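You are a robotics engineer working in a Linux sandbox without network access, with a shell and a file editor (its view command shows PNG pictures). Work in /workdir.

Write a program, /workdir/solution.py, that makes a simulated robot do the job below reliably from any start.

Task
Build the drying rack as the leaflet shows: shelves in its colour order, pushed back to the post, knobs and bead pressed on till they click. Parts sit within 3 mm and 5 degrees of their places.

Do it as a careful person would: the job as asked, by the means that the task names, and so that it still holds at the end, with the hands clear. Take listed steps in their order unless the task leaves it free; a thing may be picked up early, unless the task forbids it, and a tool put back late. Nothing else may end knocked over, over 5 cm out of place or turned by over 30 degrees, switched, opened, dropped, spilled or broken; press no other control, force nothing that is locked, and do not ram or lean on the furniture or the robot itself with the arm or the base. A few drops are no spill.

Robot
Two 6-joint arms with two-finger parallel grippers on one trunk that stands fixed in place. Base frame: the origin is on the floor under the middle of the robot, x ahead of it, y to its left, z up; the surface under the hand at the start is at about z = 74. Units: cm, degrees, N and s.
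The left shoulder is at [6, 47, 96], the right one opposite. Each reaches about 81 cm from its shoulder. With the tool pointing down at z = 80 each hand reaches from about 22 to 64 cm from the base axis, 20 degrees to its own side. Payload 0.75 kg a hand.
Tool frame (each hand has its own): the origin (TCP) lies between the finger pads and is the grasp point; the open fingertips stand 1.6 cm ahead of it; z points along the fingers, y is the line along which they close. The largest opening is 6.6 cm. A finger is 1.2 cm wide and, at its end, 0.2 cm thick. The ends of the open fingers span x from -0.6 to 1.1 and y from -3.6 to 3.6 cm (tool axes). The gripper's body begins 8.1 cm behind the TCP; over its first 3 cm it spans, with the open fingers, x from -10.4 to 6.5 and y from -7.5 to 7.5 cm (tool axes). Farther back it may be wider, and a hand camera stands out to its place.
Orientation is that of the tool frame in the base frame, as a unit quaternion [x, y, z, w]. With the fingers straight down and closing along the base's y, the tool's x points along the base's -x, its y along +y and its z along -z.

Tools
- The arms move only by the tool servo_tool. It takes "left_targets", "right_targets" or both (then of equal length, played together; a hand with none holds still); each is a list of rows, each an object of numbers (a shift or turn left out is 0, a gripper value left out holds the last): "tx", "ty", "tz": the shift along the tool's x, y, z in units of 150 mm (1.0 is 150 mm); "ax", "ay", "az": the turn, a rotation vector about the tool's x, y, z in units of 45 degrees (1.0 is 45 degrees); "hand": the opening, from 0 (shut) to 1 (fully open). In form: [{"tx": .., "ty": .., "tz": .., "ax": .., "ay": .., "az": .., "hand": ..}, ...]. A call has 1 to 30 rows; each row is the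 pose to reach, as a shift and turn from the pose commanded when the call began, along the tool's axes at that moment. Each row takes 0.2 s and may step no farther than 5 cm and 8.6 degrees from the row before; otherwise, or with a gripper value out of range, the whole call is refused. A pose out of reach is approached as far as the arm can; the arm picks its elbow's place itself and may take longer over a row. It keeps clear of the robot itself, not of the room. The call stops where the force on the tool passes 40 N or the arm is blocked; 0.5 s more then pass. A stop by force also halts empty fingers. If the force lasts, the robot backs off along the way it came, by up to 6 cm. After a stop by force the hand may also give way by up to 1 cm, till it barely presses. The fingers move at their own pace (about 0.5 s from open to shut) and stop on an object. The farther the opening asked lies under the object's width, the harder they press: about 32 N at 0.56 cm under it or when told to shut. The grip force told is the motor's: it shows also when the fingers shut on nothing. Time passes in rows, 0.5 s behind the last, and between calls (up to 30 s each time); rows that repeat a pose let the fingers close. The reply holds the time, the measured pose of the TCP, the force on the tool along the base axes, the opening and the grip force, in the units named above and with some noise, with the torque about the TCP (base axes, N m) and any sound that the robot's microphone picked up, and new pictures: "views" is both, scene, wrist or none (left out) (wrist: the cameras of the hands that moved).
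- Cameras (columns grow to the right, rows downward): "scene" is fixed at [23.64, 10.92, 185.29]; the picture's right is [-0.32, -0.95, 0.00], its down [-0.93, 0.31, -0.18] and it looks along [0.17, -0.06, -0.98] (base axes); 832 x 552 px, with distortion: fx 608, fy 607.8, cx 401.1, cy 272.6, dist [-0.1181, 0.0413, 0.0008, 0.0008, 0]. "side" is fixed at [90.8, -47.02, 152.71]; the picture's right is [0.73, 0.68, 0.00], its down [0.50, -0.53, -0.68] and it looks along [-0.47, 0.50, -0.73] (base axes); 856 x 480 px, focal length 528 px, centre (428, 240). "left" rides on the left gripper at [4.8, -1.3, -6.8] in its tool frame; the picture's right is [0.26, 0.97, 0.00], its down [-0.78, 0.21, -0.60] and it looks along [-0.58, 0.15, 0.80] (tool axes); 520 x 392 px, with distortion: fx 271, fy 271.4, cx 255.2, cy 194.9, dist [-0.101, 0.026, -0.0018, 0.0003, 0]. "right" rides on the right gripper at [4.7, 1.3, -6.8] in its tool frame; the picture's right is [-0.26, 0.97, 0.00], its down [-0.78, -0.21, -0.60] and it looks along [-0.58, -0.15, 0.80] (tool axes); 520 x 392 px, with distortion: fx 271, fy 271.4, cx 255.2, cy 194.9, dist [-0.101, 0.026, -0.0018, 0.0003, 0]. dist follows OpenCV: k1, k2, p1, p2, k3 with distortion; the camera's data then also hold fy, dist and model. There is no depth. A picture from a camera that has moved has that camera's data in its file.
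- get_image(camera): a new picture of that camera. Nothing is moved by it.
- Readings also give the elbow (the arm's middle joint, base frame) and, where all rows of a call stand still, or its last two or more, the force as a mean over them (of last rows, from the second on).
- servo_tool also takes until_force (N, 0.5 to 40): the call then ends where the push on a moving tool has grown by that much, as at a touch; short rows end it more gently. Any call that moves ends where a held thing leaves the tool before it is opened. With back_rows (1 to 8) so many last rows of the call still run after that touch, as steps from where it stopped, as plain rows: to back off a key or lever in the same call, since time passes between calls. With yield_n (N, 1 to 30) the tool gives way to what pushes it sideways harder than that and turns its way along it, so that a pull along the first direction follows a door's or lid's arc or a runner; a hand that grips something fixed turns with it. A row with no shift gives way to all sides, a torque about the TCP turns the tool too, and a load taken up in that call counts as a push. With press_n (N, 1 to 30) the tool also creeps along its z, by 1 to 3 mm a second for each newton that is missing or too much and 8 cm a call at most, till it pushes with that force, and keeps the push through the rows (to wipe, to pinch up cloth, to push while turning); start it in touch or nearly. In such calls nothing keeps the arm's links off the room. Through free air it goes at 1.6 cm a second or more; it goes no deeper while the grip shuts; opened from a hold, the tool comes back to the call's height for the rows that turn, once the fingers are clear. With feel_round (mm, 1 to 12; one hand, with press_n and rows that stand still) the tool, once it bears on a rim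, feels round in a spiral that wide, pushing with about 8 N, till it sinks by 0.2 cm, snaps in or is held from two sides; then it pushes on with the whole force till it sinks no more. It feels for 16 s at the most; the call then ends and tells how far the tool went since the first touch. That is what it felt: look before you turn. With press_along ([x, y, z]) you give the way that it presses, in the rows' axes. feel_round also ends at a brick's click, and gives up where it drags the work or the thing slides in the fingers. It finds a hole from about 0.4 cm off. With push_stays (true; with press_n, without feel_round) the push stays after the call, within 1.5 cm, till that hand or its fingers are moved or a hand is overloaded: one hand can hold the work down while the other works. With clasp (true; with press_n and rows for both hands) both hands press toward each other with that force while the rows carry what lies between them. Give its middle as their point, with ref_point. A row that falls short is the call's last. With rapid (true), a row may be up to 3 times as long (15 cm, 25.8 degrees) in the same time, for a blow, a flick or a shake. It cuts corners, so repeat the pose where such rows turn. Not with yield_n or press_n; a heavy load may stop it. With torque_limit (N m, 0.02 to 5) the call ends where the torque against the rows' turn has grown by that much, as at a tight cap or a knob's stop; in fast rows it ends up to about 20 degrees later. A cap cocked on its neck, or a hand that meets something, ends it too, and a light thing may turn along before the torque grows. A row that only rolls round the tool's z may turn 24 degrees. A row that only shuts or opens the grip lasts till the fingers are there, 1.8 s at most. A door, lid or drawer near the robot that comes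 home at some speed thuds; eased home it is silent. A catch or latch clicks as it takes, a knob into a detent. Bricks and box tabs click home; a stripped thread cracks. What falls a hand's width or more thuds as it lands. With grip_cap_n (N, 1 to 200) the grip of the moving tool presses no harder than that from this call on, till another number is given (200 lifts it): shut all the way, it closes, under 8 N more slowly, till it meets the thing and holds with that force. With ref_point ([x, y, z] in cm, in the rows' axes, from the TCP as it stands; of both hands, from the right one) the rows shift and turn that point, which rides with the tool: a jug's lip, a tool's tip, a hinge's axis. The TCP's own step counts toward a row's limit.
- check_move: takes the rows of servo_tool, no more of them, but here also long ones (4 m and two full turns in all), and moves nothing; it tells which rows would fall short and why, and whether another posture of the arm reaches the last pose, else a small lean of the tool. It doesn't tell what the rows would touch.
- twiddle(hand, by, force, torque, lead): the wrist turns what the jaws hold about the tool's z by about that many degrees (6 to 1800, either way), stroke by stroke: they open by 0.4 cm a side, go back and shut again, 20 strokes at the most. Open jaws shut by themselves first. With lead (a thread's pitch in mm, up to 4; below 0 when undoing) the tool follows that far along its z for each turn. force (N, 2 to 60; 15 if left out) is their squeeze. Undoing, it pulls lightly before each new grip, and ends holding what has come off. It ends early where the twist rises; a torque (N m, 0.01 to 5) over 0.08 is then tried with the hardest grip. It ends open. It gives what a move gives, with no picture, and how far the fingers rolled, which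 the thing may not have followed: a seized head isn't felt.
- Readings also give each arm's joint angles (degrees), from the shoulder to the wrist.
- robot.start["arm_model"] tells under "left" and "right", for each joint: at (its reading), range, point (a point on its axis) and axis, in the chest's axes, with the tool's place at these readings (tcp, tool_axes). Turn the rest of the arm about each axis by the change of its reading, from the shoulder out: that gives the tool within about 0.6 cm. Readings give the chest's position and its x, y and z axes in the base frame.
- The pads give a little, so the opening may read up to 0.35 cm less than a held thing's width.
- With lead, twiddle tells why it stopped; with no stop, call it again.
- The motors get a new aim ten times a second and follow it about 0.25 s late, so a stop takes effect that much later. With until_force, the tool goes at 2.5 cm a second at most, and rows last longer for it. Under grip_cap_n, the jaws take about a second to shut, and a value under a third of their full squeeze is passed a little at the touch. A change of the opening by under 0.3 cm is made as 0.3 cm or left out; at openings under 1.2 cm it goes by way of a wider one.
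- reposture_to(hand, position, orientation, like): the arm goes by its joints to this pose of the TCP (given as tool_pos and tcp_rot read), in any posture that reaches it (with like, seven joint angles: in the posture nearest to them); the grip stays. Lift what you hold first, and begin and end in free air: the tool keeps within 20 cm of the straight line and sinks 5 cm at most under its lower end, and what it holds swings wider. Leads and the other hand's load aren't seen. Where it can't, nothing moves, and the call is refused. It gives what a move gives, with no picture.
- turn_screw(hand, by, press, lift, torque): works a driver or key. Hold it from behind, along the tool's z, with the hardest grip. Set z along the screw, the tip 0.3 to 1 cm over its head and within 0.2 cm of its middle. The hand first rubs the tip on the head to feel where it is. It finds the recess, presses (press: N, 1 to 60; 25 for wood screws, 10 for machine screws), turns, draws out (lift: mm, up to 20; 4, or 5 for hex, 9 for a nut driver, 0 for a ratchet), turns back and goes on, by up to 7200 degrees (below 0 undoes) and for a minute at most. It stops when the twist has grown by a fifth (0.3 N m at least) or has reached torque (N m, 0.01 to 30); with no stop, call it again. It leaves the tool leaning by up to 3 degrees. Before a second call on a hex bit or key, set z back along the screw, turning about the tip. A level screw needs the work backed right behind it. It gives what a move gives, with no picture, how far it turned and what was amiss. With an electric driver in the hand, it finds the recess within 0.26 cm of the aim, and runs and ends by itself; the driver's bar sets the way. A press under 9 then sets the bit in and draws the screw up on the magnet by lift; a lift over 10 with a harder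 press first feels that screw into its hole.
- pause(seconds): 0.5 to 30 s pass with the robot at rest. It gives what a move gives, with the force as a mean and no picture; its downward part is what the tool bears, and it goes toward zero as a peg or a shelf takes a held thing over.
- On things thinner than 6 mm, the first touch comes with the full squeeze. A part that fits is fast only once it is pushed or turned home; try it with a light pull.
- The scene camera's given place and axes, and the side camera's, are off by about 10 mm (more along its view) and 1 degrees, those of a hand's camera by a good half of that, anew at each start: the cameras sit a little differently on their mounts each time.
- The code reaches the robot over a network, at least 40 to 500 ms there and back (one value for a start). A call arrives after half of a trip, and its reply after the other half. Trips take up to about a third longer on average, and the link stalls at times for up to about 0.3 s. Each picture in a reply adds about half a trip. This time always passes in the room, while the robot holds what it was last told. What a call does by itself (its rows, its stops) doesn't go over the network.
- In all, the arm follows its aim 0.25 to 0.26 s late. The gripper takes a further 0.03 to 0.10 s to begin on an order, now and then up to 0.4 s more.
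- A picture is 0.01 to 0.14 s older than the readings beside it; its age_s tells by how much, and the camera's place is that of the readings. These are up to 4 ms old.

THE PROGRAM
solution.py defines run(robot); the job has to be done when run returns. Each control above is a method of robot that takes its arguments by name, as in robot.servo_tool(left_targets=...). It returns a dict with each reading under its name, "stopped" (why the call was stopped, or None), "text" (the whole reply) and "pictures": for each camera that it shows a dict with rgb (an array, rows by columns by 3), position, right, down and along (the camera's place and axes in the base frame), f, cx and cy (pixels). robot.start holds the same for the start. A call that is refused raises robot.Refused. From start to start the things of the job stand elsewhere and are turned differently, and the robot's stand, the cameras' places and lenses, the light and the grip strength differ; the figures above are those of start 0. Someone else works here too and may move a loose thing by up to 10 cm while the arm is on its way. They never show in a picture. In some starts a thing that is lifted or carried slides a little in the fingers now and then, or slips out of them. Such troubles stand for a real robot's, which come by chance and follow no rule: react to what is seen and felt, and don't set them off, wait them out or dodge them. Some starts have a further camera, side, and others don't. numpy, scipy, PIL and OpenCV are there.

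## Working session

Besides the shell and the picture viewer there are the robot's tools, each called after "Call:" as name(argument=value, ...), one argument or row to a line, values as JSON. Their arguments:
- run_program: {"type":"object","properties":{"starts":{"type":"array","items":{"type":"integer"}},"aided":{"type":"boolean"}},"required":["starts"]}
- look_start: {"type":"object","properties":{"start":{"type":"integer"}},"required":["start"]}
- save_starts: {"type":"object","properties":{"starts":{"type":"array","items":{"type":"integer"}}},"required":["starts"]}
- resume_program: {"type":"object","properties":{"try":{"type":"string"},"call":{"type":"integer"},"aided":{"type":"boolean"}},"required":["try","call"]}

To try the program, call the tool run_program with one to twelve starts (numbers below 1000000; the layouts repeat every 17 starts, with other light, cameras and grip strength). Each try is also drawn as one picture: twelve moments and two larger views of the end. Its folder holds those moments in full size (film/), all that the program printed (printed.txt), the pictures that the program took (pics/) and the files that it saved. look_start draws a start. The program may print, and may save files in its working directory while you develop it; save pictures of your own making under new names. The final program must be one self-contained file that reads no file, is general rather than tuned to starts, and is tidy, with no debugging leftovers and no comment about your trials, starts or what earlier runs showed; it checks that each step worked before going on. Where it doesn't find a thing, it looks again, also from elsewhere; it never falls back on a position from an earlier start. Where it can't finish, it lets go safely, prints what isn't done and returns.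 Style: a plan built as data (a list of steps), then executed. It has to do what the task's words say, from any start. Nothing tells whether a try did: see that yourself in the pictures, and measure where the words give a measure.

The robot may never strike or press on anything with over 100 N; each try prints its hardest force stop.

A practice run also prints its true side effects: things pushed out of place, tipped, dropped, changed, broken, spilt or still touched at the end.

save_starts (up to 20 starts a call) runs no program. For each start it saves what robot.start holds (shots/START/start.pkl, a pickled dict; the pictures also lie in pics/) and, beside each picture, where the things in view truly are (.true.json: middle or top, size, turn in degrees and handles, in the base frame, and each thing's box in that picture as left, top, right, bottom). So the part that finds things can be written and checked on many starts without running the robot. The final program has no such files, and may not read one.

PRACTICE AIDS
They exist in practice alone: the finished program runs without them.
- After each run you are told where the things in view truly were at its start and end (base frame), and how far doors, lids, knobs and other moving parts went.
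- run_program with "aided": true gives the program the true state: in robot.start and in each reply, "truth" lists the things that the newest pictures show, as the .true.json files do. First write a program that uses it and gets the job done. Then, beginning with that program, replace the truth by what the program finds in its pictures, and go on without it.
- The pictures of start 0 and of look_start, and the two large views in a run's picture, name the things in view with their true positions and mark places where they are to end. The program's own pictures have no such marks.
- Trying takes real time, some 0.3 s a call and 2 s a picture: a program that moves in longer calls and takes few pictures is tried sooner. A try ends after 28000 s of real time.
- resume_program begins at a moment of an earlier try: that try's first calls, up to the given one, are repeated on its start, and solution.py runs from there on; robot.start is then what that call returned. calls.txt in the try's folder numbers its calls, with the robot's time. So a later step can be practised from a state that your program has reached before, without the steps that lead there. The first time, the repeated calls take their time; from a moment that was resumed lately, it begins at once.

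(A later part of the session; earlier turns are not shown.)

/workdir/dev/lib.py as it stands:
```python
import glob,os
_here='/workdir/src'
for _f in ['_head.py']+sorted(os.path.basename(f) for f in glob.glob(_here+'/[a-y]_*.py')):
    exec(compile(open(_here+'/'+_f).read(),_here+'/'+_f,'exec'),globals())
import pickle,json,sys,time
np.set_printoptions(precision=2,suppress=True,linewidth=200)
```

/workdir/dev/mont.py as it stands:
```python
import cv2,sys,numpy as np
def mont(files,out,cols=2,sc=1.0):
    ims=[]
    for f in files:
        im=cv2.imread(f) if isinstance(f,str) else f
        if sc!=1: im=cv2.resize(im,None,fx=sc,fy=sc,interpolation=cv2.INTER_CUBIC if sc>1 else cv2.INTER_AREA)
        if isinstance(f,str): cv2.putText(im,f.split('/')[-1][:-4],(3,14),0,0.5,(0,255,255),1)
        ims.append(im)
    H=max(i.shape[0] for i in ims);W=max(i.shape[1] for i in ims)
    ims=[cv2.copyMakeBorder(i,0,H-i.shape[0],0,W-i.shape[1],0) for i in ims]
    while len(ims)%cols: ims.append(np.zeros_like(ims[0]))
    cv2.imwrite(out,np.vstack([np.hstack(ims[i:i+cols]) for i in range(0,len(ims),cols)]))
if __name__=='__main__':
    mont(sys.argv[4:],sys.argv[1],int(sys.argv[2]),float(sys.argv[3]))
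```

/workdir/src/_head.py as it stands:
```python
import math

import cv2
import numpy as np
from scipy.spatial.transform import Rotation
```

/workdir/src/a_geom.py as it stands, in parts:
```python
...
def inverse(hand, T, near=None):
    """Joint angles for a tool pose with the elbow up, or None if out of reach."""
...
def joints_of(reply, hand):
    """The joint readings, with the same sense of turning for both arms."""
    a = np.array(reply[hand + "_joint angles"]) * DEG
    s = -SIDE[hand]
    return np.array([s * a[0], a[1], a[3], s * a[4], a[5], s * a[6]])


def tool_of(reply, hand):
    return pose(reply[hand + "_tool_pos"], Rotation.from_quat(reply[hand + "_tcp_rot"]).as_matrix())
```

Call:
run_program(
  starts=[15,32],
  aided=true,
)

```text
start 15: the program ran to its end; ended at 129 s after 97 calls; force stops 0; side effects: none; picture: runs/004_start15/film.png
truly, at the start (base frame, cm): rack base middle [49.6, -3.4, 75.0], turned -90.0 degrees; side panel middle [49.0, 38.1, 85.4], turned -90.0 degrees; side panel middle [49.0, -44.1, 85.4], turned 90.0 degrees; stop post middle [45.5, 14.5, 82.1], turned -90.0 degrees; yoke middle [51.8, -30.0, 76.0], turned -90.0 degrees; handle rod middle [52.1, 22.9, 76.1], turned 0.0 degrees; slatted shelf middle [32.2, 18.7, 75.5], turned -90.0 degrees; slatted shelf middle [32.2, -39.3, 75.5], turned -90.0 degrees; slatted shelf middle [31.0, 40.8, 75.5], turned 169.0 degrees; slatted shelf middle [32.2, -24.7, 75.5], turned -90.0 degrees; end bead middle [45.1, -20.5, 75.7], turned -180.0 degrees; shelf knob middle [46.1, 18.3, 75.5], turned 0.0 degrees; shelf knob middle [34.8, -13.0, 74.9], turned -35.0 degrees; shelf knob middle [58.1, 26.2, 74.9], turned 79.0 degrees; shelf knob middle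 [45.0, -36.0, 75.5], turned 90.0 degrees; rack board middle [39.0, 26.0, 75.1], turned -90.0 degrees
truly, at the end (base frame, cm): rack base middle [49.6, -3.4, 75.0], turned -90.0 degrees; side panel middle [49.0, 38.1, 85.4], turned -90.0 degrees; side panel middle [49.0, -45.2, 85.4], turned 90.0 degrees; stop post middle [45.5, 14.5, 82.1], turned -90.0 degrees; yoke middle [51.8, -30.0, 76.0], turned -90.0 degrees; handle rod middle [52.1, 22.9, 76.1], turned 0.0 degrees; slatted shelf middle [32.2, 18.7, 75.5], turned -90.0 degrees; slatted shelf middle [32.2, -39.3, 75.5], turned -90.0 degrees; slatted shelf middle [31.0, 40.8, 75.5], turned 169.0 degrees; slatted shelf middle [32.2, -24.7, 75.5], turned -90.0 degrees; end bead middle [45.1, -20.5, 75.7], turned -180.0 degrees; shelf knob middle [46.1, 18.3, 75.5], turned 0.0 degrees; shelf knob middle [34.8, -13.0, 74.9], turned -35.0 degrees; shelf knob middle [58.1, 26.2, 74.9], turned 79.0 degrees; shelf knob middle [45.0, -36.0, 75.5], turned 90.0 degrees; rack board middle [39.0, 26.0, 75.1], turned -90.0 degrees
38 left cmd [ 36.  20. 100.] err [ 0.09 -0.13 -0.7   0.46  0.8  -0.34] F [6.5, -6.6, 1.5] w 6.6 None [] t 77.7

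start 32: the program ran to its end; ended at 135 s after 97 calls; force stops 0; side effects: none; picture: runs/004_start32/film.png
truly, at the start (base frame, cm): rack base middle [49.6, -3.4, 75.0], turned -90.0 degrees; side panel middle [49.0, 38.1, 85.4], turned -90.0 degrees; side panel middle [49.0, -44.1, 85.4], turned 90.0 degrees; stop post middle [45.5, 14.5, 82.1], turned -90.0 degrees; yoke middle [51.8, -30.0, 76.0], turned -90.0 degrees; handle rod middle [52.1, 22.9, 76.1], turned 0.0 degrees; slatted shelf middle [32.2, 18.7, 75.5], turned -90.0 degrees; slatted shelf middle [32.2, -39.3, 75.5], turned -90.0 degrees; slatted shelf middle [31.0, 40.8, 75.5], turned 169.0 degrees; slatted shelf middle [32.2, -24.7, 75.5], turned -90.0 degrees; end bead middle [45.2, -20.5, 75.7], turned -180.0 degrees; shelf knob middle [46.1, 18.3, 75.5], turned 1.0 degrees; shelf knob middle [34.8, -12.9, 74.9], turned -35.0 degrees; shelf knob middle [58.1, 26.3, 74.9], turned 79.0 degrees; shelf knob middle [45.0, -36.0, 75.5], turned 90.0 degrees; rack board middle [39.0, 26.0, 75.1], turned -90.0 degrees
truly, at the end (base frame, cm): rack base middle [49.6, -3.4, 75.0], turned -90.0 degrees; side panel middle [49.0, 38.1, 85.4], turned -90.0 degrees; side panel middle [49.0, -43.7, 85.4], turned 90.0 degrees; stop post middle [45.5, 14.5, 82.1], turned -90.0 degrees; yoke middle [51.8, -30.0, 76.0], turned -90.0 degrees; handle rod middle [52.1, 22.9, 76.1], turned 0.0 degrees; slatted shelf middle [32.2, 18.7, 75.5], turned -90.0 degrees; slatted shelf middle [32.2, -39.3, 75.5], turned -90.0 degrees; slatted shelf middle [31.0, 40.8, 75.5], turned 169.0 degrees; slatted shelf middle [32.2, -24.7, 75.5], turned -90.0 degrees; end bead middle [45.2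, -20.5, 75.7], turned -180.0 degrees; shelf knob middle [46.1, 18.3, 75.5], turned 1.0 degrees; shelf knob middle [34.8, -12.9, 74.9], turned -35.0 degrees; shelf knob middle [58.1, 26.3, 74.9], turned 79.0 degrees; shelf knob middle [45.0, -36.0, 75.5], turned 90.0 degrees; rack board middle [39.0, 26.0, 75.1], turned -90.0 degrees
38 left cmd [ 36.  20. 100.] err [ 0.12 -0.15 -0.68  0.8   0.8  -0.46] F [7.5, -7.6, 1.1] w 6.6 None [] t 81.1
```

```bash
cd /workdir; ls -la --time-style=full-iso runs/00[45]*/ | grep -E "solution|log|printed|:$"
```

```text
runs/004_start15/:
-rw-r--r-- 1 agent agent 21554259 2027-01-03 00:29:05.751442337 +0000 log.pkl
-rw-r--r-- 1 agent agent      111 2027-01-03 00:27:46.223445908 +0000 printed.txt
-rw-r--r-- 1 agent agent       65 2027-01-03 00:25:26.056216908 +0000 solution.py
runs/004_start32/:
-rw-r--r-- 1 agent agent 21554109 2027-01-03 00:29:11.375442084 +0000 log.pkl
-rw-r--r-- 1 agent agent      111 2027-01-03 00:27:49.095573424 +0000 printed.txt
-rw-r--r-- 1 agent agent       65 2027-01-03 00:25:28.136035405 +0000 solution.py
```

```bash
cd /workdir; P=runs/004_start15/pics; ls $P/*.png | xargs -n1 basename | tr '\n' ' '; python3 dev/mont.py v/a.png 3 1 $(ls $P/*_left.png | tail -n +2 | head -12); python3 dev/mont.py v/b.png 3 1 $(ls $P/*_right.png | tail -n +2 | head -12)
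```

```text
000_left.png 000_right.png 000_scene.png 000_side.png 001_left.png 002_left.png 003_left.png 005_left.png 007_left.png 009_left.png 010_left.png 011_left.png 014_left.png 016_left.png 020_left.png 021_left.png 025_right.png 027_right.png 028_right.png 031_right.png 032_right.png 034_right.png 035_right.png 038_right.png 039_right.png 040_right.png 044_right.png 047_right.png 048_scene.png 049_side.png 
```

View /workdir/v/a.png

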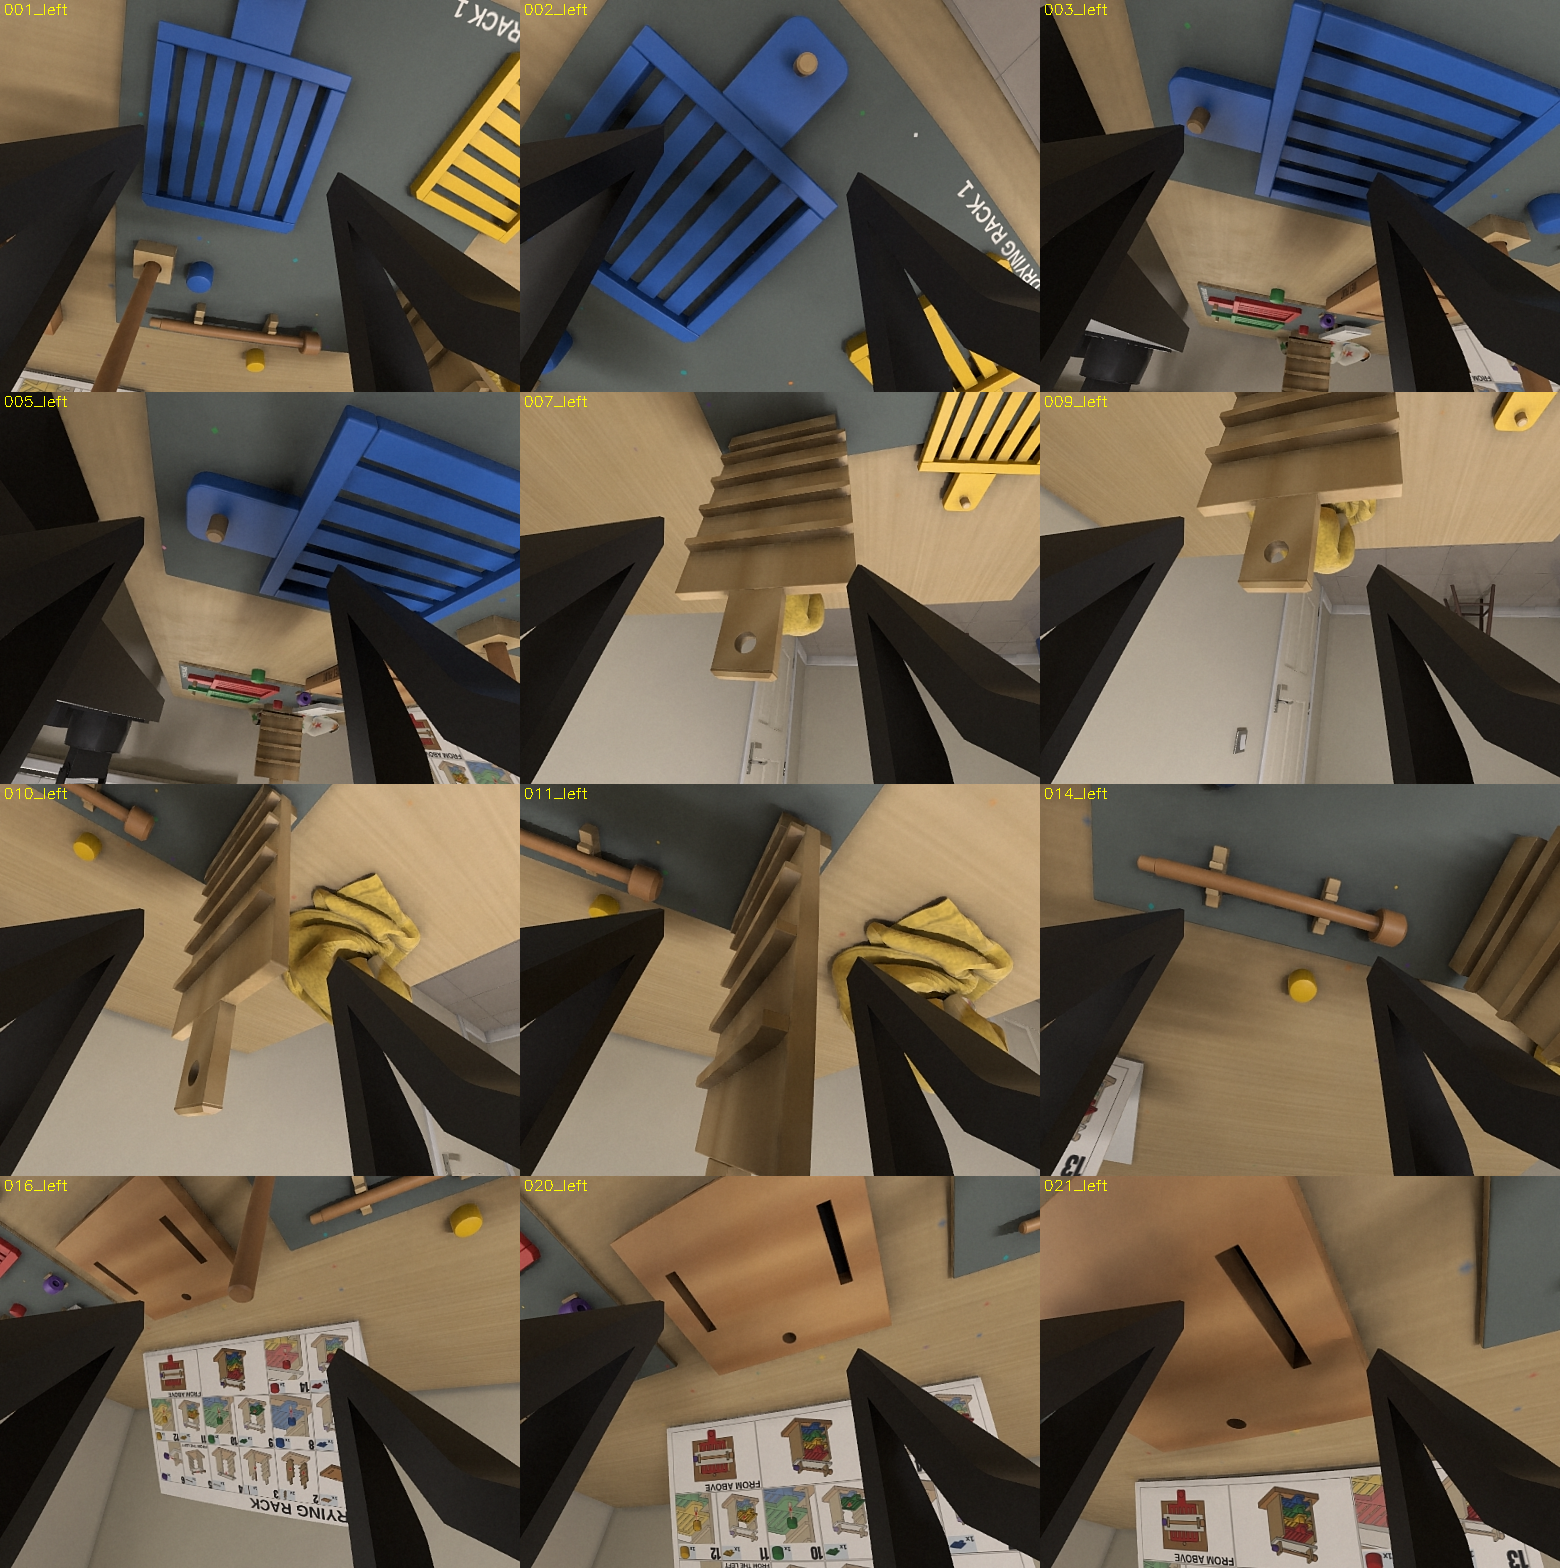

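View /workdir/v/b.png

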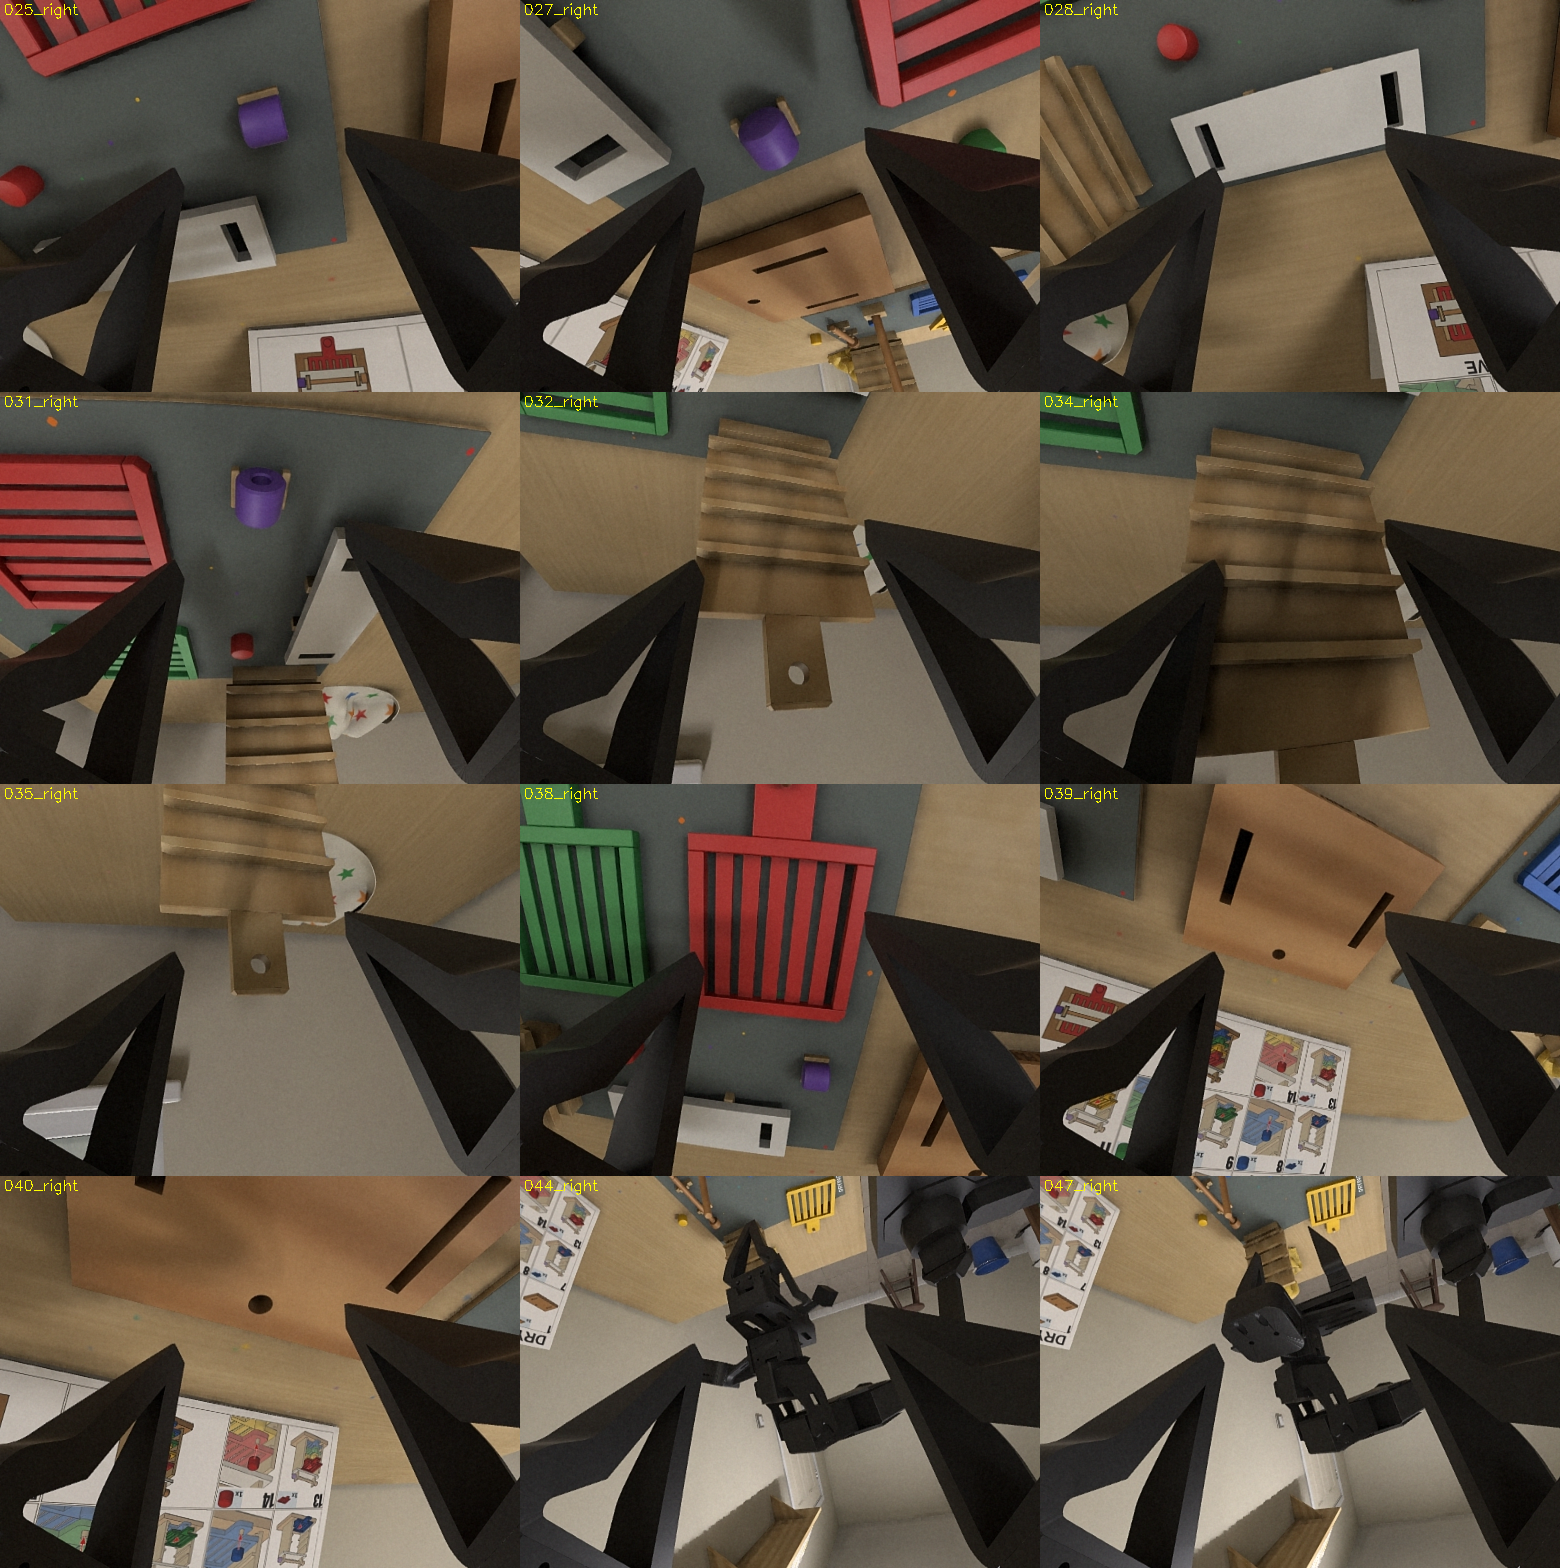

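```bash
cd /workdir/dev; cat > t2.py <<'EOF'
from lib import *
for s in (15,32):
  st,log=pickle.load(open(f'/workdir/runs/004_start{s}/log.pkl','rb'))
  print('start',s)
  for i,(h,C,r) in enumerate(log[-58:]):
    q=joints_of(r,h); T=tool_of(r,h)
    qi=inverse(h,T,q); qc=inverse(h,C,q)
    if i==0: q0=inverse(h,log[-59][1],q)
    j=min(i//9,5)
    if s==15 and (j in(1,2,4) or i>53): print(j,'cmd %.2f'%((qc-q0)[j]/DEG),'q',(qi-q0)/DEG,r[h+'_contact_force'],r[h+'_moment'],r['time'])
    elif i<54: print(('\n%d '%j if i%9==0 else '')+'%.1f>%.2f'%((qc-q0)[j]/DEG,(qi-q0)[j]/DEG),end=' ')
  print()
EOF
python3 t2.py
```

```text
start 15

0 3.0>2.85 3.3>3.12 3.6>3.60 3.0>3.31 2.4>2.58 1.8>2.21 1.2>1.31 0.6>0.97 -0.0>0.28 1 cmd 3.00 q [ 0.19  1.98 -0.02  0.02 -0.1  -0.04] [-0.2, 0.2, 2.3] [0.11, 0.05, 0.0] 86.0
1 cmd 3.30 q [ 0.18  2.51 -0.13  0.05 -0.03 -0.05] [-0.5, 0.3, 2.2] [0.01, 0.02, 0.03] 86.8
1 cmd 3.60 q [ 0.14  2.83 -0.1   0.06 -0.06 -0.1 ] [-1.1, 1.6, 1.9] [-0.04, -0.07, -0.02] 87.6
1 cmd 3.00 q [ 0.17  2.82 -0.08 -0.01  0.02 -0.05] [1.9, -1.9, 1.9] [0.14, 0.06, 0.04] 88.4
1 cmd 2.40 q [ 0.15  2.82 -0.05 -0.02 -0.17  0.04] [4.7, -3.8, 1.5] [0.14, 0.09, -0.01] 89.2
1 cmd 1.80 q [ 0.15  2.8  -0.01 -0.01 -0.03  0.04] [1.7, -1.5, -2.1] [-0.11, -0.19, -0.01] 90.0
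1 cmd 1.20 q [ 0.17  2.43 -0.03 -0.2   0.04 -0.03] [4.7, -3.7, -0.1] [0.13, 0.08, 0.01] 90.8
1 cmd 0.60 q [ 0.1   1.73  0.   -0.16 -0.18 -0.1 ] [5.9, -5.6, 0.6] [0.08, 0.16, 0.04] 91.6
1 cmd -0.00 q [ 0.1   1.34 -0.06  0.08  0.18 -0.14] [4.1, -3.0, -1.7] [0.04, 0.07, 0.02] 92.5
2 cmd 3.00 q [ 0.06  1.07  2.8   0.03 -0.13 -0.06] [7.5, -5.9, 1.2] [0.16, 0.13, 0.04] 93.3
2 cmd 3.30 q [ 0.06  1.04  2.94  0.03 -0.24 -0.06] [5.4, -5.5, 0.4] [-0.1, -0.1, 0.01] 94.1
2 cmd 3.60 q [ 0.09  0.98  3.48 -0.03 -0.32 -0.13] [4.6, -4.8, 0.1] [-0.02, -0.04, 0.01] 94.9
2 cmd 3.00 q [ 0.13  1.03  3.38 -0.1  -0.19 -0.08] [-0.6, -0.6, -3.8] [-0.09, -0.07, -0.01] 95.7
2 cmd 2.40 q [ 0.11  1.06  2.81 -0.13 -0.13 -0.09] [-0.6, -0.2, -4.3] [-0.09, -0.15, -0.03] 96.5
2 cmd 1.80 q [ 0.15  0.98  2.43 -0.23 -0.07 -0.04] [0.3, -1.6, -3.9] [0.02, 0.1, 0.0] 97.3
2 cmd 1.20 q [ 0.13  1.03  1.63 -0.1   0.02 -0.08] [-1.2, 0.3, -4.5] [-0.12, -0.07, -0.02] 98.1
2 cmd 0.60 q [ 0.16  1.02  1.21 -0.13 -0.03 -0.05] [0.5, -0.7, -3.3] [0.05, 0.12, -0.03] 98.9
2 cmd 0.00 q [ 0.16  1.    0.2  -0.09  0.1  -0.05] [-0.6, 0.9, -4.0] [-0.18, -0.09, -0.01] 99.8

3 3.0>2.62 3.3>2.86 3.6>3.43 3.0>3.19 2.4>2.53 1.8>2.03 1.2>1.21 0.6>0.72 0.0>0.06 4 cmd 3.00 q [ 0.18  0.96  0.16 -0.02  2.87  0.3 ] [-1.1, 0.9, -3.8] [-0.1, -0.16, 0.01] 108.1
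4 cmd 3.30 q [ 0.18  0.98  0.11 -0.01  3.05  0.29] [4.3, -4.2, -1.1] [0.04, -0.01, -0.01] 108.9
4 cmd 3.60 q [ 0.16  0.93  0.21 -0.    3.16  0.27] [3.2, -3.3, -0.6] [-0.08, -0.2, -0.01] 109.7
4 cmd 3.00 q [ 0.2   0.99  0.14 -0.07  3.27  0.32] [2.4, -0.9, -0.7] [0.07, 0.09, 0.0] 110.5
4 cmd 2.40 q [ 0.2   0.99  0.14 -0.04  2.53  0.21] [3.9, -3.1, -0.6] [0.08, 0.16, 0.01] 111.3
4 cmd 1.80 q [ 0.16  0.96  0.18 -0.14  2.11  0.29] [1.9, -1.8, -2.0] [0.17, 0.11, 0.03] 112.1
4 cmd 1.20 q [ 0.1   0.87  0.27 -0.03  1.29  0.22] [3.7, -3.0, -1.1] [0.12, 0.18, -0.01] 113.0
4 cmd 0.60 q [ 0.14  0.91  0.25 -0.07  0.47  0.27] [4.5, -5.3, 0.3] [0.05, 0.14, 0.05] 113.8
4 cmd -0.00 q [ 0.13  0.88  0.23 -0.03 -0.22  0.25] [6.4, -5.9, 1.3] [0.09, 0.17, -0.02] 114.6

5 3.0>3.22 3.3>3.17 3.6>3.46 3.0>3.57 2.4>3.06 1.8>2.16 1.2>1.72 0.6>1.29 -0.0>0.63 5 cmd -0.00 q [ 0.13  0.76  0.39  0.05 -0.35  0.35] [3.0, -1.2, -1.6] [-0.17, -0.09, 0.0] 123.7
5 cmd -0.00 q [ 0.13  0.76  0.39  0.05 -0.35  0.35] [3.0, -1.8, -2.3] [-0.16, -0.08, -0.02] 125.3
5 cmd -0.00 q [ 0.13  0.76  0.39  0.05 -0.35  0.35] [2.7, -2.1, -2.1] [-0.13, -0.06, 0.01] 126.9
5 cmd -0.00 q [ 0.13  0.76  0.39  0.05 -0.35  0.35] [2.3, -1.3, -2.6] [-0.14, -0.08, -0.02] 128.5

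start 32

0 3.0>2.86 3.3>3.33 3.6>3.47 3.0>3.36 2.4>2.71 1.8>2.16 1.2>1.59 0.6>1.09 -0.0>0.45 
1 3.0>1.99 3.3>2.44 3.6>2.78 3.0>2.76 2.4>2.74 1.8>2.74 1.2>2.60 0.6>1.84 -0.0>1.42 
2 3.0>2.73 3.3>3.31 3.6>3.47 3.0>3.34 2.4>3.02 1.8>2.46 1.2>1.87 0.6>1.16 0.0>0.55 
3 3.0>2.46 3.3>3.28 3.6>3.36 3.0>3.11 2.4>2.45 1.8>1.88 1.2>1.22 0.6>0.48 0.0>-0.02 
4 3.0>2.66 3.3>2.86 3.6>2.80 3.0>2.87 2.4>2.26 1.8>1.60 1.2>1.06 0.6>0.47 -0.0>-0.08 
5 3.0>3.26 3.3>3.38 3.6>3.51 3.0>3.51 2.4>3.14 1.8>2.63 1.2>1.69 0.6>1.32 -0.0>0.49 
```

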